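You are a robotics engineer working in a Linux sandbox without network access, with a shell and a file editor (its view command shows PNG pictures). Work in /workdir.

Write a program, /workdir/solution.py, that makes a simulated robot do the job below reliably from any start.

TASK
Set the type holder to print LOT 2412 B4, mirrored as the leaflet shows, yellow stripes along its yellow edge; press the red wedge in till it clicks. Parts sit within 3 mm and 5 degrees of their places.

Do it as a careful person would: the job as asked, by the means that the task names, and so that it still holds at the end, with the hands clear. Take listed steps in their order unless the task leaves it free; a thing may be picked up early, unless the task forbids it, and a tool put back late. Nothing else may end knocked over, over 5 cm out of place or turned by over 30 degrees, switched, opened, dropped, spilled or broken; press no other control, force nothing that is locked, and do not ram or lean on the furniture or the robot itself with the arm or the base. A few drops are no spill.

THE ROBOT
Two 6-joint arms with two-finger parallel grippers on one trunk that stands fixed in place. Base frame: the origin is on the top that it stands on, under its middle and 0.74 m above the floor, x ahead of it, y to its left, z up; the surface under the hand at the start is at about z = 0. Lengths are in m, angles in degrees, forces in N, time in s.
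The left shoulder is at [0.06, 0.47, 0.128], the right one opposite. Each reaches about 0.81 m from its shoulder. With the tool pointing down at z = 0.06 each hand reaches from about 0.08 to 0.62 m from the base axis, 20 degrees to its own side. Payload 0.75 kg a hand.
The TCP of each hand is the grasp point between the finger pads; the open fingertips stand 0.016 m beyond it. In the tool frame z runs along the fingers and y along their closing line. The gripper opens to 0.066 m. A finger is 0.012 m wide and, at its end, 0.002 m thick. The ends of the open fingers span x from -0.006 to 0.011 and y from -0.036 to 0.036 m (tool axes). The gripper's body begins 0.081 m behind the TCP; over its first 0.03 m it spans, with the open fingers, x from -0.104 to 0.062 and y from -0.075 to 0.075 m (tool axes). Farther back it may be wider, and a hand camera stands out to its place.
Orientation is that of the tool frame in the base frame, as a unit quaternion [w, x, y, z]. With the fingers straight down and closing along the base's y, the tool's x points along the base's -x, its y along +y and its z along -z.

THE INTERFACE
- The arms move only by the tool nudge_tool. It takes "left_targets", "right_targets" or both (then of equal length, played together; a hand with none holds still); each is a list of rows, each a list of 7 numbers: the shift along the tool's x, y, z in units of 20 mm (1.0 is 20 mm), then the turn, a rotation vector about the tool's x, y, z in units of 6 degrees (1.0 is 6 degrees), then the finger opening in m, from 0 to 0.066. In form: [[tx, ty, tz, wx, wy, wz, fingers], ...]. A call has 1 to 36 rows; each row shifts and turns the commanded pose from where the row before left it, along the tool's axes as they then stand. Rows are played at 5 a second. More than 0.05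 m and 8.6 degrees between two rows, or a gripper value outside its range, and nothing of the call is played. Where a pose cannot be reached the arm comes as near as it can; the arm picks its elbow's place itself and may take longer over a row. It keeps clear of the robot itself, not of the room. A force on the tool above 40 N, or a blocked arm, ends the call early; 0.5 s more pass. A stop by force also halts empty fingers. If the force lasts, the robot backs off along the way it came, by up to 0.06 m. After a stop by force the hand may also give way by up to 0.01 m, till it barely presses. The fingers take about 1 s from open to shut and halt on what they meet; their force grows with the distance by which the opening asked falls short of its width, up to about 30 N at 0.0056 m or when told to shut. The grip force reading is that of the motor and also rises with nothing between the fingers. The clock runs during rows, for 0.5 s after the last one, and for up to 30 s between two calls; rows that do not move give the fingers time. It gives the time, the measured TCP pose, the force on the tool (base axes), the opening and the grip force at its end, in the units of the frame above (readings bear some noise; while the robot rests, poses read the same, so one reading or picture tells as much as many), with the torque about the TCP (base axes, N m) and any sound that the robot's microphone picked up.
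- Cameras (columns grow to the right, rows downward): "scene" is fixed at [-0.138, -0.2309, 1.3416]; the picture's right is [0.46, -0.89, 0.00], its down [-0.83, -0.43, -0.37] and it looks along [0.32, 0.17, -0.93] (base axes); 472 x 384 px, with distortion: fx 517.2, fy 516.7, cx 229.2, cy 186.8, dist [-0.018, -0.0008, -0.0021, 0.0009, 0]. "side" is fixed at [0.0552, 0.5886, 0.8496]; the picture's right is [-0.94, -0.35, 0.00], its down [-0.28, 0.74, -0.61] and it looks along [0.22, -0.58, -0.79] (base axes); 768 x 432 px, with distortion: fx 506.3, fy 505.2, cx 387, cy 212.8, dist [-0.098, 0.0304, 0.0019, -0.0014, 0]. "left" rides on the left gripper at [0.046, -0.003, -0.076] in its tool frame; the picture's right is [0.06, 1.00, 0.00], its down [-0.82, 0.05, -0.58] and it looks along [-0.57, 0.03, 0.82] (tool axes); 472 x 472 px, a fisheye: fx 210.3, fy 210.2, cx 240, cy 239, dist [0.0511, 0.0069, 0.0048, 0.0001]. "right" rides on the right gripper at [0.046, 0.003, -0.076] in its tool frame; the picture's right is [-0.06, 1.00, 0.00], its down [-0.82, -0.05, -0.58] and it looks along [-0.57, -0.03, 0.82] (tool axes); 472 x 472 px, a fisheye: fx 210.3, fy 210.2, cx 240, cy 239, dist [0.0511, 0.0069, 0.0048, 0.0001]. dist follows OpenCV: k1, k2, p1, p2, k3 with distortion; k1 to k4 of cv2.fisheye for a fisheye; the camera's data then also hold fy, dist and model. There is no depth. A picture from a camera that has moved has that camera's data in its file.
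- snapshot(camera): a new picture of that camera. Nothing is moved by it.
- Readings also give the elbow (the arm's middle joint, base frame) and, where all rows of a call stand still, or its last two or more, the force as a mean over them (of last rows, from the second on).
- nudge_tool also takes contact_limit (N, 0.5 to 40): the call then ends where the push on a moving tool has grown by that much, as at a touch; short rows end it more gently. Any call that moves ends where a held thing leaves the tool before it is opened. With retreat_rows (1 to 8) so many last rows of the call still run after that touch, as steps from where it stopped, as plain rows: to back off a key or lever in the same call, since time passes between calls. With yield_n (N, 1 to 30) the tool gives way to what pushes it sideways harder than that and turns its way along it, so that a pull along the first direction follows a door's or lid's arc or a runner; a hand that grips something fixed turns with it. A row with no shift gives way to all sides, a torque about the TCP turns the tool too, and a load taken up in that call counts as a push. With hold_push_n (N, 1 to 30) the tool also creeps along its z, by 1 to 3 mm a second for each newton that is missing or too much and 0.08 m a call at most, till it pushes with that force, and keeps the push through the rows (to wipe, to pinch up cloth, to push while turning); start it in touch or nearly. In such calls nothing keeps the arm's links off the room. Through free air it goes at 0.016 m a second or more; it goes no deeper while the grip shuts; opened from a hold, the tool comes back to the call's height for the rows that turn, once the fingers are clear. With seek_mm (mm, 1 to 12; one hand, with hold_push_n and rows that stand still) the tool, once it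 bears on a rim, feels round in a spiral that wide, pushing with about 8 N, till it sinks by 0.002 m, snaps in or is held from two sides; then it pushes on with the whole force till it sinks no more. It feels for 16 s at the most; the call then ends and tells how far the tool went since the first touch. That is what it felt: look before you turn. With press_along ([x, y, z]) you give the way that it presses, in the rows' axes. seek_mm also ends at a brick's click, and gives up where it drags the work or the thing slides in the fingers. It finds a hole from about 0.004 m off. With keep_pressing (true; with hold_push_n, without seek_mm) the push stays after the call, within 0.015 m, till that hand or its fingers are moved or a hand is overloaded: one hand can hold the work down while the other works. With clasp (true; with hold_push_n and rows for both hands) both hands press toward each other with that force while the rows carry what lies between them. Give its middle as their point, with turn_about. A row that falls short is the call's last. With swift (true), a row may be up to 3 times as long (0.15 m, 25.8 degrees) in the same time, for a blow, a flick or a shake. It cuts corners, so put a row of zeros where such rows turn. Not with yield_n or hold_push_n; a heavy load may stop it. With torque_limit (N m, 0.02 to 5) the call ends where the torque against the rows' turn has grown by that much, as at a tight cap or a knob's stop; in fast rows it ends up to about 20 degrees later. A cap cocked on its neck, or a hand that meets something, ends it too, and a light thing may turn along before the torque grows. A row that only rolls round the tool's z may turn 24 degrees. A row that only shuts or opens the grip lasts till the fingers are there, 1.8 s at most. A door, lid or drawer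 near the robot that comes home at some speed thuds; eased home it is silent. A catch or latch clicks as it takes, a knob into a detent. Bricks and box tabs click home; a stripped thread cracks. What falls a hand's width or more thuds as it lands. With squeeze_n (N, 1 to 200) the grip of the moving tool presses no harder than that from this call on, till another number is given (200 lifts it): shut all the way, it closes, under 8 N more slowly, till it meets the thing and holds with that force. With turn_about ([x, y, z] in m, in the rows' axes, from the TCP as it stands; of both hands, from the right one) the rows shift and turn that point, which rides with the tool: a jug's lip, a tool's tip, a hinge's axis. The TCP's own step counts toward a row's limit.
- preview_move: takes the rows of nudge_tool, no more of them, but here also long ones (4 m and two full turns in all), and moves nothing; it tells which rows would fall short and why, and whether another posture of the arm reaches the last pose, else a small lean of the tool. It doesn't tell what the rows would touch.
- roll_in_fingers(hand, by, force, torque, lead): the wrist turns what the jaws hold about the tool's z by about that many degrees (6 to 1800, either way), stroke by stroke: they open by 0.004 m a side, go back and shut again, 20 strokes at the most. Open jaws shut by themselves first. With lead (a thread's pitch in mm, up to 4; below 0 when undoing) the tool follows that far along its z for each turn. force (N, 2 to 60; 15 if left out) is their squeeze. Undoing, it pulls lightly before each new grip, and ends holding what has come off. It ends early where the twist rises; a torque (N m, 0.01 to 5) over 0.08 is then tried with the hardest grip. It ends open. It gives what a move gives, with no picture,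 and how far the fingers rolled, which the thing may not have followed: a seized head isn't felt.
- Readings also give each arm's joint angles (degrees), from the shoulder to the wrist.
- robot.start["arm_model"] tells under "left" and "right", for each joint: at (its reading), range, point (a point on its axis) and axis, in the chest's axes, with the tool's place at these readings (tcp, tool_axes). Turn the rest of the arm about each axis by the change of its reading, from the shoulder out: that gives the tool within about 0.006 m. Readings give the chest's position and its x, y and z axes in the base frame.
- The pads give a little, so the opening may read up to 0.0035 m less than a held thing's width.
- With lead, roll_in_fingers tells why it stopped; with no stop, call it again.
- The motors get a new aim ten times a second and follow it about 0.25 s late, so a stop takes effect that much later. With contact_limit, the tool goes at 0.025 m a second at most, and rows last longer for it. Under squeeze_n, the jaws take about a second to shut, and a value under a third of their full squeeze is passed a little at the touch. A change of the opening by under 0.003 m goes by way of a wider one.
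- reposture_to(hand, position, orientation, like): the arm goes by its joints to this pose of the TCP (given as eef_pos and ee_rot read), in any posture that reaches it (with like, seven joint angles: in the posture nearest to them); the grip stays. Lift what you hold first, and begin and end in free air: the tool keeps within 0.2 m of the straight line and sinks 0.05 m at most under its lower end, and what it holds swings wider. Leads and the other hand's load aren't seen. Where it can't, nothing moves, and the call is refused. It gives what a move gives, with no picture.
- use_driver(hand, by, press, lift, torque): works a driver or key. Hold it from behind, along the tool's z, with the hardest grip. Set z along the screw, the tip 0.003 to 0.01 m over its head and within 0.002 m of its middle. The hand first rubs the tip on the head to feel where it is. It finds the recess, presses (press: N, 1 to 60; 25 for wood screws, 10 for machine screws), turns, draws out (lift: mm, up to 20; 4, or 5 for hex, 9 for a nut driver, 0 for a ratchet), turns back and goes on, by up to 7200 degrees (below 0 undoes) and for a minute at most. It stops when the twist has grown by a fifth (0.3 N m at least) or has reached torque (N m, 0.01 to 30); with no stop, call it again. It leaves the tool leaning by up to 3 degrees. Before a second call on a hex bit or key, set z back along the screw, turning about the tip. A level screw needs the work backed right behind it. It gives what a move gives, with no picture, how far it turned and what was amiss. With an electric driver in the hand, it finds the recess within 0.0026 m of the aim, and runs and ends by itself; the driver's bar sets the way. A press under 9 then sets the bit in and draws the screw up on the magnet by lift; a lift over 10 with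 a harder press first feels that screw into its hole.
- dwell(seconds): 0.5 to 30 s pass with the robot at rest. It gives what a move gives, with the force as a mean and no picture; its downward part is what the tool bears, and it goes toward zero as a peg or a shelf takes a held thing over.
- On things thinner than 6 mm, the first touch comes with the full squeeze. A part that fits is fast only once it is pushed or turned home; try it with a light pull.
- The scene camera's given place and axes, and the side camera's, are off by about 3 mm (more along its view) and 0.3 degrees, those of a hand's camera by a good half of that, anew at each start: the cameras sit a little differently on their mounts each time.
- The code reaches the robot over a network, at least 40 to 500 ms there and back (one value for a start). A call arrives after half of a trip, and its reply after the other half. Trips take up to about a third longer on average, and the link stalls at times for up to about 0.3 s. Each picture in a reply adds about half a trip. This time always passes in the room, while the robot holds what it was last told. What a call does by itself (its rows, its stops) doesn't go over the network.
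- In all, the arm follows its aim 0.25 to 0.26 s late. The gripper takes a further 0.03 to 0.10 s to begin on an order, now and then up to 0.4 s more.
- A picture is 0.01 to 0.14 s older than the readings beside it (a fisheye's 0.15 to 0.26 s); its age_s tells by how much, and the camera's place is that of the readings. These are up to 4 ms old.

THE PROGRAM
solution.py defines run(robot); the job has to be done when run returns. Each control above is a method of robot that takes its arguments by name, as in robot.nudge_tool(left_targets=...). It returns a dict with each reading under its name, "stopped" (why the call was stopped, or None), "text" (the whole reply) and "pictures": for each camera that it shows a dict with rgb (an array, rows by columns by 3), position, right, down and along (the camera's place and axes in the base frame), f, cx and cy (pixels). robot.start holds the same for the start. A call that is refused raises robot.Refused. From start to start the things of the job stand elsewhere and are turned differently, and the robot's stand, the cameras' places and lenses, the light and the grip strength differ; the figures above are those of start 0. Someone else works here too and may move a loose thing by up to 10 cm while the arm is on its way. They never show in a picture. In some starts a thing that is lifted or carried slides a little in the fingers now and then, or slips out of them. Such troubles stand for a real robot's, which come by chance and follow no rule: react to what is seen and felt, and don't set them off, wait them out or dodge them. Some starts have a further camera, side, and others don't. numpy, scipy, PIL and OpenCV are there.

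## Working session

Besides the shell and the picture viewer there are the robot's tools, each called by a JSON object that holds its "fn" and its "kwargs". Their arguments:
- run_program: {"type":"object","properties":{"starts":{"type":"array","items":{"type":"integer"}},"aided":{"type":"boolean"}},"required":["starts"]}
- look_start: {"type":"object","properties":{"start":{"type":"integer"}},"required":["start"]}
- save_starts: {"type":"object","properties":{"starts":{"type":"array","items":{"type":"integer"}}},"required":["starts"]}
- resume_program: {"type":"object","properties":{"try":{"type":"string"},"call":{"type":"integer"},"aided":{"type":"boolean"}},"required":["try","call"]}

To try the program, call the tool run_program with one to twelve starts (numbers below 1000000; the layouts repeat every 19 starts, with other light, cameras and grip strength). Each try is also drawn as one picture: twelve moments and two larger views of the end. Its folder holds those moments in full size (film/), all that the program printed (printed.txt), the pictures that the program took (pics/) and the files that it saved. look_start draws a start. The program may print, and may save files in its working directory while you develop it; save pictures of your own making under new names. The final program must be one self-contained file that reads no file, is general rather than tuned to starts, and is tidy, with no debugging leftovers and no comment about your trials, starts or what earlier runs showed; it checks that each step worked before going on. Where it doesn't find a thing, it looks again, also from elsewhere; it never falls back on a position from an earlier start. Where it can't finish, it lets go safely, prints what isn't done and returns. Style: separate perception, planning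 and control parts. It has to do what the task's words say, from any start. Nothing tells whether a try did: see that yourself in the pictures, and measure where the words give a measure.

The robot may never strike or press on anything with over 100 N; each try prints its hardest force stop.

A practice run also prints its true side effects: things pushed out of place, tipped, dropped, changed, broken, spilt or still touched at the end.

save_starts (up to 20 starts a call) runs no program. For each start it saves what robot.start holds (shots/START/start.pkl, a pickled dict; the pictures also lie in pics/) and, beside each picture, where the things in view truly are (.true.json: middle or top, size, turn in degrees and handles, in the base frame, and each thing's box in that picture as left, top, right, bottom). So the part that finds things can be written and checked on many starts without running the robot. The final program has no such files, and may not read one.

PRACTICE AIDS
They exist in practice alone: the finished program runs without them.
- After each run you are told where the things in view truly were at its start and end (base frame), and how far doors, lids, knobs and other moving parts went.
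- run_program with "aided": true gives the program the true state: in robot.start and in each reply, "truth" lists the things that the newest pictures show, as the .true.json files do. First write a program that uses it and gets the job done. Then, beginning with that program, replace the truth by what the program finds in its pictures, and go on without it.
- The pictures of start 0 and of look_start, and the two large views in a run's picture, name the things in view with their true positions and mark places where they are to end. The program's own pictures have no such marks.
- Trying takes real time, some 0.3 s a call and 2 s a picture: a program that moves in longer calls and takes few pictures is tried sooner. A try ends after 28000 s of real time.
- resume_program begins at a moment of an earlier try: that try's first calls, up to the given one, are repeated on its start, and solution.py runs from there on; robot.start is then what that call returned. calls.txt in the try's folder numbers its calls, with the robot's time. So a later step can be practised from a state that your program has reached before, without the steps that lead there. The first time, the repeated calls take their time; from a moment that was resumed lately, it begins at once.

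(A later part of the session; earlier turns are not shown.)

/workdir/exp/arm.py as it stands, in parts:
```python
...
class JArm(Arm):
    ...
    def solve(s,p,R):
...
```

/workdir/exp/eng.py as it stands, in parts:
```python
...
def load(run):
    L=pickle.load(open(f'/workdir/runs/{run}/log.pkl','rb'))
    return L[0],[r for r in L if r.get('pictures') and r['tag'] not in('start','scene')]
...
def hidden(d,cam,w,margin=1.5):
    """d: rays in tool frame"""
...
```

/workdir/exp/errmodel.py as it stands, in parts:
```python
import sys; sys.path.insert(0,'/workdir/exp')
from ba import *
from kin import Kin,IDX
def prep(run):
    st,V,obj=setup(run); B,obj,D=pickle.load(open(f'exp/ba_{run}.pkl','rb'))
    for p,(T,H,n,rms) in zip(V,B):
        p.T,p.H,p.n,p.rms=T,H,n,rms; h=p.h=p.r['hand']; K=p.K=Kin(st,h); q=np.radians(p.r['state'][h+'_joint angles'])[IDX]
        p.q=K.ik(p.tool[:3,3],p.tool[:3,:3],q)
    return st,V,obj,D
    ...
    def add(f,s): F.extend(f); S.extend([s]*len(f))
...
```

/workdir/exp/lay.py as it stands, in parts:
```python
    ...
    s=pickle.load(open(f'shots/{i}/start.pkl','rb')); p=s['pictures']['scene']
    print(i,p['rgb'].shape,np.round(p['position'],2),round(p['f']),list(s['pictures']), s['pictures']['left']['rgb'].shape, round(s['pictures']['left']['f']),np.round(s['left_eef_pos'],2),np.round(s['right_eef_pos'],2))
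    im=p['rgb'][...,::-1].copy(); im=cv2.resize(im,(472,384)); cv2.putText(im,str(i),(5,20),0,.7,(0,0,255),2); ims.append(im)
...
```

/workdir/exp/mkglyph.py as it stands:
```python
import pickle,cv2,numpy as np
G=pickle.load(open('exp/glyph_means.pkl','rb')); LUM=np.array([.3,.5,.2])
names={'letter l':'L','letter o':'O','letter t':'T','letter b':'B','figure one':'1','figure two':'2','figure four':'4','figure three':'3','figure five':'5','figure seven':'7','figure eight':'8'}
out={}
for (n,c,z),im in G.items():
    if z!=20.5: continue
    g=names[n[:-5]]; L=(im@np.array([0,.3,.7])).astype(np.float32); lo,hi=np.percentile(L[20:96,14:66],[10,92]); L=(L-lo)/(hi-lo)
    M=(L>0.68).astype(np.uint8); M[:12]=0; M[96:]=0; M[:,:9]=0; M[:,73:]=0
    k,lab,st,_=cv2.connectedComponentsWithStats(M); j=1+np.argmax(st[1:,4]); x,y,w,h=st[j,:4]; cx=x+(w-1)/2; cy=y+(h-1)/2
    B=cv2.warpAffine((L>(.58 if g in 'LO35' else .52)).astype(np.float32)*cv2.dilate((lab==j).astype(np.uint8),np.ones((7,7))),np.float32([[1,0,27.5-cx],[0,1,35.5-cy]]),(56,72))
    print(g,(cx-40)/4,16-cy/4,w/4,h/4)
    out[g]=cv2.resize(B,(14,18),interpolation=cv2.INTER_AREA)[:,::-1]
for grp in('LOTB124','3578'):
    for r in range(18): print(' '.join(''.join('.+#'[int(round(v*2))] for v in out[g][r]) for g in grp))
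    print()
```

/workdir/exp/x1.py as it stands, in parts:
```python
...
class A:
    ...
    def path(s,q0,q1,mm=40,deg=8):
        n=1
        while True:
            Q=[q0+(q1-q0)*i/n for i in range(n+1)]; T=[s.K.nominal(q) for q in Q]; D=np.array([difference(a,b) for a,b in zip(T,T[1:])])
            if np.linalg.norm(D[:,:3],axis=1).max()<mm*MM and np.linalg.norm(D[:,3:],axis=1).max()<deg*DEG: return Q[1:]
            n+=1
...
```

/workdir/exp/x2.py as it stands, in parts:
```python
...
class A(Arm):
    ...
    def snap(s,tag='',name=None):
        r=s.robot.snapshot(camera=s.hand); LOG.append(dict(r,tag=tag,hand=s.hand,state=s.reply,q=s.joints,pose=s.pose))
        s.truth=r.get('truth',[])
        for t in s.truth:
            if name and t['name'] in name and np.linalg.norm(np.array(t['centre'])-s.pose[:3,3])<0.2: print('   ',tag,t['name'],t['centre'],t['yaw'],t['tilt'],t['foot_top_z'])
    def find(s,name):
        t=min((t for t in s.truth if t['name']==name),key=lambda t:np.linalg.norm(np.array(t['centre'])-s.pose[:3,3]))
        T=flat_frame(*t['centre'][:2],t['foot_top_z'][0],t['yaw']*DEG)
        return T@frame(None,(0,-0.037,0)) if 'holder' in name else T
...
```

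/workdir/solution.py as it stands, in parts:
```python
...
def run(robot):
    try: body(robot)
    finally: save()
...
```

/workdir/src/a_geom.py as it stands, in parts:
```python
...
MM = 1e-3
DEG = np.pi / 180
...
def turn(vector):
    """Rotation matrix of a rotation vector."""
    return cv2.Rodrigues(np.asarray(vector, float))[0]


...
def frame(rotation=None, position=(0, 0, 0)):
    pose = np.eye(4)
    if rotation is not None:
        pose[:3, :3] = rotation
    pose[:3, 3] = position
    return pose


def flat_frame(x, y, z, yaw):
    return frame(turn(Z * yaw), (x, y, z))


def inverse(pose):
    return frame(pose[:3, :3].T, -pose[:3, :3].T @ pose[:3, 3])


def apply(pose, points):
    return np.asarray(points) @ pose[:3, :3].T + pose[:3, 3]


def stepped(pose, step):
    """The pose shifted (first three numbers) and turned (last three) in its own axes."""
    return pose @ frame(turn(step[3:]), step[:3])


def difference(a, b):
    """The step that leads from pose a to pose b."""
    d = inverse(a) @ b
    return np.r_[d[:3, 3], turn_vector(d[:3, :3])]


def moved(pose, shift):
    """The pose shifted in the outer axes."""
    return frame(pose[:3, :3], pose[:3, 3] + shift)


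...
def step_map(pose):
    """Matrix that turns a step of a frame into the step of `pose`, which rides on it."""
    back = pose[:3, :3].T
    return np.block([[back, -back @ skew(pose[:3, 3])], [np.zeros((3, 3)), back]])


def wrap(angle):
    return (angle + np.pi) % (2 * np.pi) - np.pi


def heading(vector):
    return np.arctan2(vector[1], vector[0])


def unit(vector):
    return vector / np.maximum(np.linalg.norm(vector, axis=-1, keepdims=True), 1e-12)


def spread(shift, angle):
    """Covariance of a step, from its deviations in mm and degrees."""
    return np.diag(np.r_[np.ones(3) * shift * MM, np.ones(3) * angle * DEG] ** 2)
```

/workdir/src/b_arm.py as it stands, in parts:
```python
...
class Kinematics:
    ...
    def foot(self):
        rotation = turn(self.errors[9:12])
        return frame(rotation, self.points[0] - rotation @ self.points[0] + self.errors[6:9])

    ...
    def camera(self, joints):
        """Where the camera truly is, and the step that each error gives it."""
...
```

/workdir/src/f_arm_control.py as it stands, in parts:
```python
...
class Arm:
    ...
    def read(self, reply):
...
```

```bash
cd /workdir; python3 exp/mkglyph.py | tail -38 > v/gl.txt; python3 - <<'E'
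g=open('/workdir/v/gl.txt').read().strip('\n').split('\n\n')
src='''

# ---------------------------------------------------------------- perception: what the things look like

DARK, YELLOW, RED, LIGHT, ANY, UNSEEN = range(6)
TINTS = np.array([[-0.3, -0.5, -0.2], [0.5, 0.5, -1.0], [1.0, -1.0, 0.0]], np.float32)

GLYPHS = "LOTB1243578"
LETTERING = ("""
%s
""", """
%s
""")
FACES = np.concatenate([
    np.array([[[".+#".index(c) / 2 for c in word[::-1]] for word in line.split()] for line in block.strip().split("\\n")])
    for block in LETTERING], axis=1).transpose(0, 2, 1)


class Form:
    """A box in one way of resting, with sample points on its edges. Its frame lies in the middle of its foot."""

    def __init__(self, kind, rest, size, outline, crease=UNSEEN, pitch=5 * MM):
        self.kind, self.rest, self.size, self.pitch = kind, rest, np.array(size) * MM, pitch
        self.middle, self.directed, self.rows = Z * self.size[2] / 2, False, []
        halves = np.diag(self.size / 2)
        self.add_face(2 * self.middle, halves[0], halves[1], Z, outline, crease)
        for axis, sign in itertools.product((0, 1), (-1, 1)):
            self.add_face(self.middle + sign * halves[axis], halves[1 - axis], halves[2], sign * unit(halves[axis]), outline, UNSEEN)

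    def add_face(self, middle, first, second, normal, outline, crease, marking=False):
        for out, along in (first, second), (-first, second), (second, first), (-second, first):
            length = 2 * np.linalg.norm(along)
            count = max(2, round(length / self.pitch))
            for share in ((np.arange(count) + 0.5) / count * 2 - 1) * max(0.3, 1 - 2 * MM / length):
                beyond = normal if marking else unit(out)
                self.rows.append((middle + out + share * along, unit(along), unit(out), normal, beyond, outline, crease, marking))
        self.points, self.along, self.out, self.normal, self.beyond, self.outline, self.crease, self.marking = map(np.array, zip(*self.rows))

    def marked(self, y, size, tint):
        """Adds a rectangle on the top. A marking off the middle tells the form's two ends apart."""
        self.add_face(2 * self.middle + Y * y * MM, X * size[0] / 2 * MM, Y * size[1] / 2 * MM, Z, tint, tint, True)
        self.directed |= y != 0
        return self

    def edges_from(self, eye):
        """The samples that show from this point, and the tint by which each stands out."""
        sight = unit(eye - self.points)
        own, other = (sight * self.normal).sum(1), (sight * self.beyond).sum(1)
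        tint = np.where(other < 0.04, self.outline, self.crease)
        index = np.nonzero((own > 0.04) & (tint != UNSEEN))[0]
        return index, tint[index]

    def box(self, pose):
        return Box(pose @ frame(None, self.middle), self.size / 2)


def resting_forms(kind, size, outline, crease=UNSEEN):
    """A piece standing, on its side and on its end. In the last two its top faces along the form's x."""
    across, along, up = size
    return [Form(kind, rest, shape, outline, crease)
            for rest, shape in (("upright", size), ("side", (up, along, across)), ("end", (up, across, along)))]


TYPE_SIZE = (15.6, 27.6, 20.4)
FORMS = {
    "type": resting_forms("type", TYPE_SIZE, DARK) + [Form("type", "down", TYPE_SIZE, DARK)],
    "space": resting_forms("space", (9.4, 27.2, 17.8), ANY, ANY),
    "wedge": resting_forms("wedge", (15.4, 27.4, 24.4), RED),
}
STRIPE_Y = -11.1
FORMS["type"][0].marked(STRIPE_Y, (14.5, 4.1), YELLOW)
HOLDER = Form("holder", "upright", (205.4, 52.4, 21.8), ANY, ANY, 9 * MM).marked(-21.4, (182, 5.1), YELLOW).marked(0, (182.6, 29.6), DARK)
''' % (g[0],g[1])
open('/workdir/src/c_looks.py','w').write(src)
E
cat >> src/a_geom.py <<'E'


@dataclass
class Box:
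    pose: np.ndarray
    half: np.ndarray

    def holds(self, points, margin=0.0):
        return (np.abs(apply(inverse(self.pose), points)) <= self.half + margin).all(-1)

    def hides(self, eye, points, margin=0.0):
        """Whether the lines from the eye to the points pass through the box."""
        back = inverse(self.pose)
        start = apply(back, eye)
        way = apply(back, points) - start
        way[np.abs(way) < 1e-9] = 1e-9
        reach = np.sign(way) * (self.half + margin)
        enter, leave = ((-reach - start) / way).max(-1), ((reach - start) / way).min(-1)
        return (enter < leave) & (enter < 1) & (leave > 0)

    def placed(self, pose):
        return Box(pose @ self.pose, self.half)


def span(low, high):
    """The box between two corners, given in mm."""
    low, high = np.array(low) * MM, np.array(high) * MM
    return Box(frame(None, (low + high) / 2), np.abs(high - low) / 2)


def gaps(first, second):
    """Widest gap along any separating axis, between each box of one list and each of another."""
    a, b = np.array([box.pose for box in first])[:, None], np.array([box.pose for box in second])[None]
    own, other = np.broadcast_arrays(a[..., :3, :3].swapaxes(-1, -2), b[..., :3, :3].swapaxes(-1, -2))
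    crossed = np.cross(own[..., :, None, :], other[..., None, :, :]).reshape(len(first), len(second), 9, 3)
    axes = np.concatenate([own, other, unit(crossed)], 2)
    extent = np.abs(axes @ own.swapaxes(-1, -2)) @ np.array([box.half for box in first])[:, None, :, None] \
        + np.abs(axes @ other.swapaxes(-1, -2)) @ np.array([box.half for box in second])[None, :, :, None]
    apart = np.abs(axes @ (a - b)[..., :3, 3:]) - extent
    return np.where(extent > 1e-6, apart, -np.inf).max((2, 3))
E
cat > src/d_sight.py <<'E'


# ---------------------------------------------------------------- perception: one picture

def contrasts(change):
    """A change of the three tints, as the five ways in which an edge can stand out."""
    return np.concatenate([change, -change[..., :1], np.linalg.norm(change, axis=-1, keepdims=True)], -1)


def brightness(tints):
    return np.maximum(25 - tints[..., DARK], 10)


class View:
    """A picture, and the pose from which it is believed to have been taken."""

    def __init__(self, picture, pose, doubt=(3 * MM, 0.3 * DEG), mount=None, width=None):
        self.tints = cv2.GaussianBlur(picture["rgb"].astype(np.float32), (0, 0), 0.6) @ TINTS.T
        self.focal, self.middle = np.array([picture["f"], picture["fy"]]), np.array([picture["cx"], picture["cy"]])
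        self.lens, self.fisheye = picture["dist"], picture["model"] == "fisheye"
        self.pose, self.doubt, self.screens = pose, doubt, []
        self.fingers = None if mount is None else finger_outline(mount, width)

    @property
    def eye(self):
        return self.pose[:3, 3]

    def pixels(self, points):
        x, y, z = np.moveaxis(apply(inverse(self.pose), points), -1, 0)
        if self.fisheye:
            off = np.maximum(np.hypot(x, y), 1e-9)
            angle = np.arctan2(off, z)
            scale = angle / off * np.polyval(np.r_[self.lens[::-1], 1], angle * angle)
            return np.stack([x * scale, y * scale], -1) * self.focal + self.middle
        k1, k2, p1, p2, k3 = self.lens
        x, y = np.clip(np.stack([x, y]) / np.maximum(z, 1e-3), -1.2, 1.2)
        square = x * x + y * y
        scale = np.polyval([k3, k2, k1, 1], square) + 2 * (p1 * y + p2 * x)
        return np.stack([x * scale + p2 * square, y * scale + p1 * square], -1) * self.focal + self.middle

    def shows(self, points, pixels=None, screens=()):
        """Whether the points lie in the picture with nothing known in front of them."""
        pixels = self.pixels(points) if pixels is None else pixels
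        shown = ((pixels > 4) & (pixels < np.array(self.tints.shape[1::-1]) - 5)).all(-1)
        if self.fingers is not None:
            shown &= np.linalg.norm(pixels - self.middle, axis=-1) < 1.17 * self.focal[0]
            shown &= ~behind_fingers(unit(apply(inverse(self.pose), points)), self.fingers)
        for box in self.screens + list(screens):
            shown &= ~box.hides(self.eye, points, 1.2 * MM)
        return shown

    def sample(self, pixels):
        flat = pixels.reshape(-1, pixels.shape[-2], 2).astype(np.float32)
        tints = cv2.remap(self.tints, flat, None, cv2.INTER_CUBIC, borderMode=cv2.BORDER_REPLICATE)
        return tints.reshape(pixels.shape[:-1] + (3,))

    def flatten(self, middle, count, cell, screens=()):
        """The picture on a level grid round a point: tints, where they are known, and the grid's points."""
        steps = np.arange(-count, count + 1) * cell
        points = middle + np.stack(np.meshgrid(steps, steps, [0.0]), -1)[:, :, 0]
        pixels = self.pixels(points)
        return self.sample(pixels), self.shows(points, pixels, screens), points


def finger_outline(mount, width):
    """Planes through the camera, in its axes, that bound what each finger hides."""
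    corners = np.array([(-1, 0, 15), (-24.8, 6.3, -53), (8.5, 0, 15.5), (12.5, 17, -17), (20, 20, -35), (20, 60, -35), (0, 20, -40)])
    planes = []
    for side in (-1, 1):
        rays = apply(inverse(mount), (corners * MM + Y * width / 2) * (1, side, 1))
        normals = unit(np.cross(rays[[0, 2, 2, 4]], rays[[1, 3, 0, 5]]))
        planes.append(normals * np.sign(normals @ rays[6])[:, None])
    return np.vstack(planes + [-mount[2, :3] - 0.25 * mount[0, :3]])


def behind_fingers(rays, planes):
    within = np.moveaxis(rays @ planes.T > -0.8 * DEG, -1, 0)
    return np.any([inner & (outer & tip | knuckle) for inner, outer, tip, knuckle in (within[:4], within[4:8])], 0) | within[8]


@dataclass(eq=False)
class Sighting:
    """A form fitted to a picture. `seen` and `weight` tell what the picture alone says of its pose to the camera."""
    form: Form
    pose: np.ndarray
    seen: np.ndarray
    weight: np.ndarray
    support: float
    weakest: float
    shown: float
    distance: float
    reading: np.ndarray = None
    merit: float = 0.0

    def turn_round(self):
        """Swaps the two ends of a form that looks the same either way."""
        half = frame(turn(Z * np.pi))
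        self.pose, self.seen = self.pose @ half, self.seen @ half
        self.weight = step_map(half) @ self.weight @ step_map(half).T


def coarse_poses(view, forms, middle, reach, cell, screens=(), yaw_step=10 * DEG):
    """For each form, the score and pose at which its edges best match the picture round a point on its level."""
    level = middle[2] + forms[0].size[2]
    margin = int((max(np.linalg.norm(form.size) for form in forms) * 0.55 + 0.016) / cell)
    leeway = int(reach / cell)
    tints, known, _ = view.flatten(np.r_[middle[:2], level], margin + leeway, cell, screens)
    scale = cv2.GaussianBlur(brightness(tints), (0, 0), 3)[..., None] * 8
    dx, dy = cv2.Sobel(tints, -1, 1, 0) / scale, cv2.Sobel(tints, -1, 0, 1) / scale
    ways = np.arange(16) * np.pi / 8
    inward = np.stack([contrasts(-np.float32(np.cos(way)) * dx - np.float32(np.sin(way)) * dy) for way in ways])
    inward = np.maximum(inward - 0.5 * np.abs(np.roll(inward, 4, 0)), 0)
    maps = np.where(known[..., None], inward / (inward + 0.04), np.float32(0.2)).transpose(0, 3, 1, 2)
    windows = np.lib.stride_tricks.sliding_window_view(np.ascontiguousarray(maps), (2 * leeway + 1,) * 2, (2, 3))
    results = []
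    for form in forms:
        best = -1, None
        for yaw in np.arange(0, np.pi * (1 + form.directed) - 1e-6, yaw_step):
            pose = flat_frame(*middle, yaw)
            index, tint = form.edges_from(apply(inverse(pose), view.eye))
            ends = apply(pose, form.points[index] + 1e-4 * np.stack([0 * form.out[index], form.along[index], form.out[index]]))
            flat = (view.eye + (ends - view.eye) * (level - view.eye[2]) / (ends[..., 2:] - view.eye[2]))[..., :2]
            normal = (flat[1] - flat[0])[:, ::-1] * (1, -1)
            normal *= np.sign((normal * (flat[2] - flat[0])).sum(1))[:, None]
            way = np.round(heading(normal.T) / ways[1]).astype(int) % 16
            column, row = np.clip(np.round((flat[0] - middle[:2]) / cell).astype(int) + margin, 0, 2 * margin).T
            share = np.where(tint == YELLOW, 1.5, 1.0).astype(np.float32)
            score = np.tensordot(share / share.sum(), windows[way, tint, row, column], 1)
            if score.max() > best[0]:
                row, column = np.unravel_index(score.argmax(), score.shape)
                best = score.max(), moved(pose, np.array([column - leeway, row - leeway, 0]) * cell)
        results.append(best)
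    return results


def fit_edges(view, form, guess, doubt, reaches=(3, 2.5, 2, 1.5, 1.5), screens=()):
    """Fits a form's edges to the picture, from a guess that is off by about `doubt` (a step). May give None.

    Two more unknowns take up how far blur and glare shift the outline and the markings outward.
    """
    prior = np.diag(1 / np.r_[doubt, 0.5, 0.5] ** 2)
    pose, swell = guess, np.zeros(2)
    for reach in reaches:
        index, tint = form.edges_from(apply(inverse(pose), view.eye))
        points = apply(pose, form.points[index])
        pixels = view.pixels(points + 1e-5 * np.vstack([np.zeros(3), pose[:3, :3].T])[:, None])
        shown = view.shows(points, pixels[0], screens)
        if shown.sum() < 8:
            return None
        index, tint, pixels = index[shown], tint[shown], pixels[:, shown]
        slope = (pixels[1:] - pixels[0]).transpose(1, 2, 0) / 1e-5
        normal = unit(np.einsum("nij,nj->ni", slope, form.along[index]))[:, ::-1] * (1, -1)
        slope = np.einsum("ni,nij->nj", normal, slope)
        sign = np.sign((slope * form.out[index]).sum(1))[:, None]
        normal, slope = normal * sign, slope * sign
        group = np.stack([~form.marking[index], tint == YELLOW], 1)
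        miss, strength = edge_offsets(view, pixels[0] + (group @ swell)[:, None] * normal, normal, tint, reach)
        on_ground = apply(pose, form.points[index])[:, 2] < pose[2, 3] + MM
        weight = np.where(on_ground, 0.25, 1) * strength / (1 + (miss / (0.3 * reach)) ** 2) / 0.4 ** 2
        rows = np.hstack([slope, np.cross(form.points[index], slope), group])
        matrix, pull = rows.T @ (rows * weight[:, None]), rows.T @ (weight * miss)
        step = np.linalg.solve(matrix + prior, pull - prior @ np.r_[difference(guess, pose), swell])
        last, pose, swell = pose, stepped(pose, step[:6]), swell + step[6:]
    pull[6:] -= prior[6:, 6:] @ (swell - step[6:])
    drop = matrix[:6, 6:] @ np.linalg.inv(matrix[6:, 6:] + prior[6:, 6:])
    weight = matrix[:6, :6] - drop @ matrix[6:, :6] + np.linalg.inv(spread(100, 30))
    seen = inverse(view.pose) @ stepped(last, np.linalg.solve(weight, pull[:6] - drop @ pull[6:]))
    hits = strength * np.exp(-0.5 * (miss / 0.8) ** 2)
    quarter = np.round(heading(normal.T) / (np.pi / 2)) % 4
    weakest = min(hits[quarter == k].mean() for k in set(quarter) if (quarter == k).sum() > 1)
    return Sighting(form, pose, seen, weight, hits.mean(), weakest, shown.mean(), np.linalg.norm(pose[:3, 3] - view.eye))


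def edge_offsets(view, pixels, normals, tint, reach):
    """How far out from each pixel the nearest clear edge lies, and how clear it is (0 to 1)."""
    steps = np.arange(-reach - 1, reach + 1.01, 0.5)
    tints = view.sample(pixels[:, None] + steps[:, None] * normals[:, None])
    each = np.arange(len(pixels))
    fall = contrasts(tints[:, :-2] - tints[:, 2:])[each, :, tint]
    peak = (fall[:, 1:-1] >= fall[:, :-2]) & (fall[:, 1:-1] > fall[:, 2:])
    best = np.argmax(peak * fall[:, 1:-1] * np.exp(-0.5 * (steps[2:-2] / reach) ** 2), 1)
    before, top, after = (fall[each, best + k] for k in range(3))
    offset = steps[best + 2] + 0.25 * np.clip((before - after) / np.minimum(before - 2 * top + after, -1e-6), -1, 1)
    strength = peak[each, best] * np.maximum(top - 2, 0) / brightness(tints).mean(1)
    return offset, strength / (strength + 0.03)


def read_face(view, face, leeway=(1, 1), screens=()):
    """How well each glyph matches a type's face (frame in its middle), with the best match's shift. None if it is hidden."""
    corners = apply(face, np.array([(0, 0, 0), (1, 0, 0), (0, 1, 0)]) * MM)
    if unit(view.eye - corners[0]) @ face[:3, 2] < 0.3:
        return None
    shifts = np.array(list(itertools.product(*(np.arange(-most, most + 0.01, 0.5) for most in leeway), [0.0])))
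    grid = np.stack(np.meshgrid(np.arange(14) - 6.5, 11.7 - np.arange(20), [0.0]), -1).reshape(-1, 3)
    shown = view.shows(apply(face, grid * MM), None, screens)
    if shown.mean() < 0.8:
        return None
    pixels = view.pixels(corners)
    blur = 1 / np.linalg.norm(pixels[1:] - pixels[0], axis=1)
    faces = cv2.GaussianBlur(np.pad(FACES, ((4, 4), (3, 3), (0, 0))), (0, 0), blur[0], None, blur[1])[3:-3, 3:-3]
    light = -view.sample(view.pixels(apply(face, (grid[shown] + shifts[:, None]) * MM)))[..., DARK]
    faces = faces.reshape(-1, len(GLYPHS))[shown].T
    match = unit(light - light.mean(1, keepdims=True)) @ unit(faces - faces.mean(1, keepdims=True)).T
    return match.max(0), shifts[match.argmax(0)] * MM


def face_tints(view, form, pose, grow=0.6):
    """Brightness, yellowness and redness at points on the faces that show, and on the ground round the form."""
    eye, grid = apply(inverse(pose), view.eye), np.array(list(itertools.product((-1, -0.5, 0, 0.5, 1), repeat=3)))
    outer = grid[(np.abs(grid) == 1).sum(1) == 1]
    normals = np.trunc(outer)
    points = (normals + (outer - normals) * 2 * grow) * form.size / 2 + form.middle
    points = points[(unit(eye - points) * normals).sum(1) > 0.25]
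    ring = grid[(grid[:, 2] == 0) & (np.abs(grid).max(1) == 1)] * (form.size / 2 + 9 * MM)
    ring = ring[~form.box(np.eye(4)).hides(eye, ring, 2 * MM)]
    result = []
    for places in (apply(pose, points), apply(pose, ring)):
        tints = view.sample(view.pixels(places))[view.shows(places)]
        result.append(np.c_[brightness(tints), tints[:, 1:] / brightness(tints)[:, None]])
    return result
E
```

```text
(no output)
```

```bash
cd /workdir; cat > src/e_find.py <<'E'


# ---------------------------------------------------------------- perception: finding things

TABLE = span((-60, -640, -1000), (640, 640, 1000))
SIGHT = 0.37


def blobs(view, screens):
    """Places that are darker, yellower or redder than the ground round them, with the kinds that could lie there."""
    cell = 2.5 * MM
    tints, known, points = view.flatten(np.r_[view.eye[:2], 0.012], 130, cell, screens)
    rays = points - view.eye
    distance = np.linalg.norm(rays, axis=-1)
    known &= (distance < SIGHT) & (-rays[..., 2] > 0.45 * distance) & TABLE.holds(points)
    if known.sum() < 200:
        return []
    light = brightness(tints)
    cues = np.dstack([np.log(light / 25) / 2.5, 0.2 + 0.6 * tints[..., 1:] / light[..., None]])
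    cues[~known] = np.median(cues[known], 0)
    ground = cv2.medianBlur(np.clip(cues * 255, 0, 255).astype(np.uint8), 25) / np.float32(255)
    lighter, yellower, redder = np.moveaxis((cues - ground) * np.float32([2.5, 1 / 0.6, 1 / 0.6]) * known[..., None], -1, 0)
    odd = np.dstack([cv2.morphologyEx(np.clip(-lighter, 0, 0.8), cv2.MORPH_CLOSE, np.ones((4, 4))) / 0.2,
                     (np.clip(yellower, 0, 0.5) + 0.3 * np.clip(lighter, 0, 0.3)) / 0.07, np.clip(redder, 0, 0.8) / 0.15])
    odd = cv2.GaussianBlur(odd, (0, 0), 2.2) - cv2.GaussianBlur(odd, (0, 0), 8) * 0.7
    most = odd.max(-1)
    rows, columns = np.nonzero((most == cv2.dilate(most, np.ones((13, 13)))) & (most > 1) & known)
    order = np.argsort(-most[rows, columns])[:30]
    return [(points[row, column], [kind for kind, cue in zip(FORMS, odd[row, column]) if cue > 0.6])
            for row, column in zip(rows[order], columns[order])]


def placing_doubt(view, point, across=6 * MM, height=2.5 * MM):
    """How far a thing that rests near this point may be off its guessed pose."""
    shift, angle = view.doubt
    height = np.linalg.norm([height, shift, angle * np.linalg.norm((point - view.eye)[:2])])
    return np.array([across, across, height, angle + 0.3 * DEG, angle + 0.3 * DEG, 12 * DEG])


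def identify(view, sighting, screens):
    """Checks a fitted form's colours and reads its glyph. Sets its merit, which is zero for a false find."""
    form = sighting.form
    faces, ground = face_tints(view, form, sighting.pose)
    if len(faces) < 4 or len(ground) < 3 or sighting.shown < 0.7:
        return
    ground = np.median(ground, 0)
    light, yellow, red = np.median(faces, 0)
    if form.kind == "wedge":
        genuine = red > 0.6 and red > ground[RED] + 0.35
    elif form.kind == "space":
        golden = np.percentile(faces[:, YELLOW], 75) - ground[YELLOW]
        genuine = golden > 0.12 and red < 0.45 and light > 0.4 * ground[0] and sighting.weakest > 0.35
    else:
        read_type(view, sighting, screens)
        plain = not form.directed and light < 0.6 * ground[0] and yellow < 0.3 and red < 0.2 and sighting.weakest > 0.4
        genuine = sighting.reading is not None or plain
    if genuine and sighting.support > 0.4:
        sighting.merit = sighting.support + 0.08 * (form.rest == "upright") + 0.3 * (sighting.reading is not None)


def type_faces(form):
    """The frames in which a type's face may lie on this form."""
    if form.rest == "upright":
        return [frame(None, 2 * form.middle)]
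    if form.rest == "down":
        return []
    quarters = (0, 2) if form.rest == "side" else (1, 3)
    return [frame(turn(Y * np.pi / 2) @ turn(Z * np.pi / 2 * k), form.middle + X * form.size[0] / 2) for k in quarters]


def read_type(view, sighting, screens):
    """Reads the glyph, if a face with its yellow stripe shows. A lying type is turned round to face along its x."""
    if sighting.form.rest != "upright" and (view.eye - sighting.pose[:3, 3]) @ sighting.pose[:3, 0] < 0:
        sighting.turn_round()
    for face in type_faces(sighting.form):
        face = sighting.pose @ face
        reading = read_face(view, face, screens=screens)
        if reading is not None and reading[0].max() > 0.55 and striped(view, face):
            sighting.reading = reading[0]


def striped(view, face):
    points = np.array([[(x, y, 0) for x in (-4, 0, 4)] for y in (STRIPE_Y, 3, 9)]) * MM
    tints = view.sample(view.pixels(apply(face, points)))
    yellow = (tints[..., YELLOW] / brightness(tints)).mean(1)
    return yellow[0] > yellow[1:].mean() + 0.08


def examine(view, point, kinds, screens=(), level=1 * MM):
    """The piece of one of these kinds that best explains the picture at a point, or None."""
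    foot = view.eye + (point - view.eye) * (view.eye[2] - level - 0.011) / (view.eye[2] - point[2])
    foot[2] = level
    forms = [form for kind in kinds for form in FORMS[kind]]
    best = None
    for upright in (True, False):
        chosen = [form for form in forms if (form.rest == "upright") == upright]
        found = sorted(zip(coarse_poses(view, chosen, foot, 11 * MM, 1.25 * MM, screens), chosen), key=lambda item: -item[0][0])
        for (score, guess), form in found[:3]:
            sighting = fit_edges(view, form, guess, placing_doubt(view, foot), screens=screens) if score > 0.3 else None
            if sighting is not None:
                identify(view, sighting, screens)
                if sighting.merit > (best.merit if best else 0):
                    best = sighting
        if best and best.merit > (0.9 if best.form.kind == "type" else 0.8):
            break
    return best


def find_pieces(view, screens=()):
    """All loose pieces that the picture shows."""
    found = [examine(view, point, kinds, screens) for point, kinds in blobs(view, screens)]
    kept = []
    for sighting in sorted(filter(None, found), key=lambda item: -item.merit):
        if all(np.linalg.norm((sighting.pose - other.pose)[:2, 3]) > 0.016 for other in kept):
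            kept.append(sighting)
    return kept
E
cat > exp/dev.py <<'E'
import pickle,json,glob,time,os,sys
for f in sorted(glob.glob('/workdir/src/[a-e]_*.py')): exec(compile(open(f).read(),f,'exec'))
np.set_printoptions(precision=2,suppress=True,linewidth=200)
NAMES={'letter l':'L','letter o':'O','letter t':'T','letter b':'B','figure one':'1','figure two':'2','figure four':'4','figure three':'3','figure five':'5','figure seven':'7','figure eight':'8','brass':'space','lock':'wedge'}
def label(t):
    for k,v in NAMES.items():
        if t['name'].startswith(k+' '): return v
def tpose(t):
    T=flat_frame(*t['centre'][:2],t['foot_top_z'][0],t['yaw']*DEG)
    return T@frame(None,(0,-0.037,0)) if 'holder' in t['name'] else T
def quatpose(r,h):
    w,x,y,z=r[h+'_ee_rot']; return frame(Rotation.from_quat([x,y,z,w]).as_matrix(),r[h+'_eef_pos'])
def data005():
    if not os.path.exists('/workdir/exp/d005.pkl'):
        import subprocess; subprocess.run(['python3','-c','''
import sys; sys.path.insert(0,'/workdir/exp')
from errmodel import *
st,V,obj,D=prep('005_start0'); pickle.dump((st,[dict(pic=p.p,T=p.T,M=p.M,w=p.w,truth=p.r['truth'],hand=p.h,q=p.q,good=p.n>=3 and p.rms<.5) for p in V]),open('/workdir/exp/d005.pkl','wb'))'''],cwd='/workdir')
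    return pickle.load(open('/workdir/exp/d005.pkl','rb'))
def alltruth(i):
    out=[]
    for f in glob.glob(f'/workdir/shots/{i}/pics/*.true.json'):
        for t in json.load(open(f))['things']:
            if not any(t['name']==o['name'] and t['centre']==o['centre'] for o in out): out.append(t)
    return out
def draw(view,pic,sightings,k=2,crop=(0,330)):
    im=cv2.resize(pic['rgb'][crop[0]:crop[1],:,::-1],None,fx=k,fy=k,interpolation=cv2.INTER_CUBIC)
    for s in sightings:
        i,_=s.form.edges_from(apply(inverse(s.pose),view.eye)); P=apply(s.pose,s.form.points[i]); ok=view.shows(P); uv=(view.pixels(P)[ok]-(0,crop[0])+.5)*k-.5
        for u in uv: cv2.circle(im,tuple((u*8).astype(int)),6,(255,0,255),-1,cv2.LINE_AA,3)
        if len(uv): cv2.putText(im,f"{GLYPHS[s.reading.argmax()] if s.reading is not None else s.form.kind[:2]}{'' if s.form.rest=='upright' else s.form.rest} {s.merit:.2f}",tuple((uv.max(0)).astype(int)),0,.45,(255,0,0),1)
    return im
def sheet(tiles,n,path='/workdir/v/a.png'):
    tiles=list(tiles)
    while len(tiles)%n: tiles.append(tiles[0]*0)
    cv2.imwrite(path,np.vstack([np.hstack(tiles[i:i+n]) for i in range(0,len(tiles),n)]))
def holder_boxes(H): return [span((-104,-27,0),(104,27,22)).placed(H),span((-9,25,0),(9,102,22)).placed(H)]
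E
cat > exp/t1.py <<'E'
exec(open('/workdir/exp/dev.py').read())
st,V=data005(); tot=[0,0,0,0]; E=[]; t0=time.time(); tiles=[]; n=0
for j,d in enumerate(V):
    if not d['good'] or j%2: continue
    v=View(d['pic'],d['T'],(1*MM,.2*DEG),d['M'],d['w']); H=[tpose(t) for t in d['truth'] if 'holder' in t['name']]; sc=holder_boxes(H[0]) if H else []
    S=find_pieces(v,sc); n+=1; used=set(); msg=[]
    for t in d['truth']:
        if not label(t): continue
        T=tpose(t); m=[s for s in S if np.linalg.norm((s.pose-T)[:2,3])<0.012]; c=T[:3,3]+Z*.01; r=np.linalg.norm(c-v.eye)
        vis=v.shows(apply(T,np.array(list(itertools.product((-.008,.008),(-.014,.014),(0,.022))))),None,sc).all() and r<SIGHT-.01 and (v.eye-c)[2]>.5*r
        if m:
            s=m[0]; used.add(id(s)); g=GLYPHS[s.reading.argmax()] if s.reading is not None else s.form.kind; e=difference(T,s.pose)
            if not s.form.directed: e[5]=wrap(2*e[5])/2
            if g!=label(t) or s.form.rest!='upright': msg.append(f'WRONG {label(t)}->{g} {s.form.rest} r={r:.2f} m={s.merit:.2f}'); tot[1]+=1
            else: tot[0]+=1; E.append((s.form.kind,r,*e[:3]/MM,e[5]/DEG,s.support,s.weakest,*(np.sort(s.reading)[-2:] if s.reading is not None else (0,0))))
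        elif vis: msg.append(f'MISS {label(t)} r={r:.2f}'); tot[2]+=1
    for s in S:
        if id(s) not in used: msg.append(f'FALSE {s.form.kind} {s.form.rest} {s.pose[:3,3]} m={s.merit:.2f}'); tot[3]+=1
    if msg: print(j,msg); tiles.append(draw(v,d['pic'],S,1.3))
print(tot,(time.time()-t0)/n)
for k in FORMS:
    for lo,hi in((0,.17),(.17,.27),(.27,.4)):
        e=np.array([x[2:] for x in E if x[0]==k and lo<x[1]<=hi])
        if len(e): print(k,hi,len(e),'mean',e.mean(0),'sd',e.std(0)[:4],'min',e.min(0)[4:])
if tiles: sheet(tiles[:9],3)
E
python3 exp/t1.py
```

```text
2 ['FALSE space end [0.45 0.07 0.  ] m=0.53']
8 ['WRONG 3->8 upright r=0.27 m=0.93', 'FALSE space upright [ 0.48 -0.17  0.  ] m=0.62', 'FALSE space end [ 0.48 -0.15  0.  ] m=0.58', 'FALSE type side [ 0.48 -0.1   0.  ] m=0.58']
10 ['WRONG 3->1 upright r=0.28 m=1.02', 'FALSE type upright [ 0.22 -0.36  0.  ] m=0.99', 'FALSE space upright [ 0.48 -0.19  0.  ] m=0.62', 'FALSE space upright [ 0.49 -0.23  0.  ] m=0.61', 'FALSE space side [ 0.49 -0.1   0.  ] m=0.45']
12 ['MISS 4 r=0.20', 'WRONG 2->type end r=0.24 m=0.56', 'WRONG 3->type end r=0.26 m=0.48', 'FALSE type upright [0.29 0.2  0.  ] m=1.00']
14 ['MISS 4 r=0.19', 'WRONG 5->L upright r=0.32 m=0.99']
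16 ['FALSE type upright [ 0.22 -0.28  0.  ] m=1.07']
20 ['WRONG 4->space upright r=0.24 m=0.62', 'FALSE type upright [ 0.22 -0.36  0.  ] m=1.02']
24 ['WRONG 3->type end r=0.24 m=0.72', 'FALSE type side [ 0.5  -0.24  0.  ] m=0.73']
28 ['WRONG 2->7 upright r=0.23 m=1.08']
36 ['WRONG B->3 upright r=0.27 m=0.98']
38 ['WRONG 7->3 upright r=0.25 m=1.05', 'FALSE space side [0.48 0.05 0.  ] m=0.53']
40 ['WRONG B->type side r=0.21 m=0.69', 'WRONG 8->type down r=0.20 m=0.59']
42 ['FALSE type side [ 0.19 -0.26  0.  ] m=0.81']
44 ['FALSE type side [ 0.19 -0.26  0.  ] m=0.83']
52 ['MISS B r=0.26']
54 ['FALSE type upright [0.47 0.03 0.  ] m=0.79']
56 ['MISS 8 r=0.29', 'FALSE type upright [0.29 0.2  0.  ] m=1.07']
58 ['FALSE space upright [0.3  0.12 0.  ] m=0.68']
60 ['WRONG 2->7 upright r=0.36 m=1.06', 'WRONG 7->1 upright r=0.24 m=0.80', 'WRONG 8->type end r=0.26 m=0.78']
62 ['WRONG B->type down r=0.35 m=0.78']
64 ['MISS 7 r=0.28', 'FALSE type down [0.23 0.16 0.  ] m=0.51']
66 ['WRONG O->T upright r=0.33 m=0.88']
72 ['WRONG 7->4 upright r=0.27 m=0.84', 'MISS 8 r=0.28', 'FALSE space upright [0.46 0.05 0.  ] m=0.71', 'FALSE space end [0.12 0.14 0.  ] m=0.66']
78 ['FALSE space side [0.2  0.29 0.  ] m=0.52']
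82 ['WRONG 2->L upright r=0.30 m=0.86']
92 ['WRONG 8->type side r=0.17 m=0.52']
94 ['WRONG 8->4 upright r=0.21 m=1.01', 'MISS 7 r=0.24', 'FALSE space upright [0.47 0.06 0.  ] m=0.55']
[162, 21, 7, 23] 1.0121976256370544
type 0.17 13 mean [-0.39  0.11 -0.31  0.01  0.74  0.63  0.67  0.96] sd [0.52 0.36 0.98 0.47] min [0.67 0.39 0.49 0.89]
type 0.27 49 mean [-0.24  0.67 -1.52  3.99  0.7   0.48  0.66  0.89] sd [ 1.33  1.51  1.74 25.12] min [0.43 0.06 0.35 0.55]
type 0.4 71 mean [ 0.12 -0.02 -0.57  0.28  0.69  0.47  0.66  0.89] sd [1.61 0.98 1.87 1.88] min [0.58 0.15 0.37 0.64]
space 0.17 2 mean [ 0.33 -0.07 -0.24 -0.46  0.85  0.81  0.    0.  ] sd [0.19 0.25 0.15 0.12] min [0.81 0.75 0.   0.  ]
space 0.27 4 mean [ 0.46  0.49  0.66 -0.21  0.78  0.73  0.    0.  ] sd [0.35 1.53 0.67 0.27] min [0.67 0.58 0.   0.  ]
space 0.4 13 mean [ 0.42 -0.27  0.45 -0.54  0.77  0.67  0.    0.  ] sd [0.96 2.2  0.72 1.69] min [0.71 0.5  0.   0.  ]
wedge 0.27 2 mean [-0.55  0.56 -4.07  0.64  0.77  0.6   0.    0.  ] sd [0.43 0.94 0.32 0.3 ] min [0.73 0.45 0.   0.  ]
wedge 0.4 8 mean [ 0.35  0.61 -3.78  4.6   0.72  0.58  0.    0.  ] sd [ 2.89  0.92  0.97 11.75] min [0.57 0.25 0.   0.  ]
```

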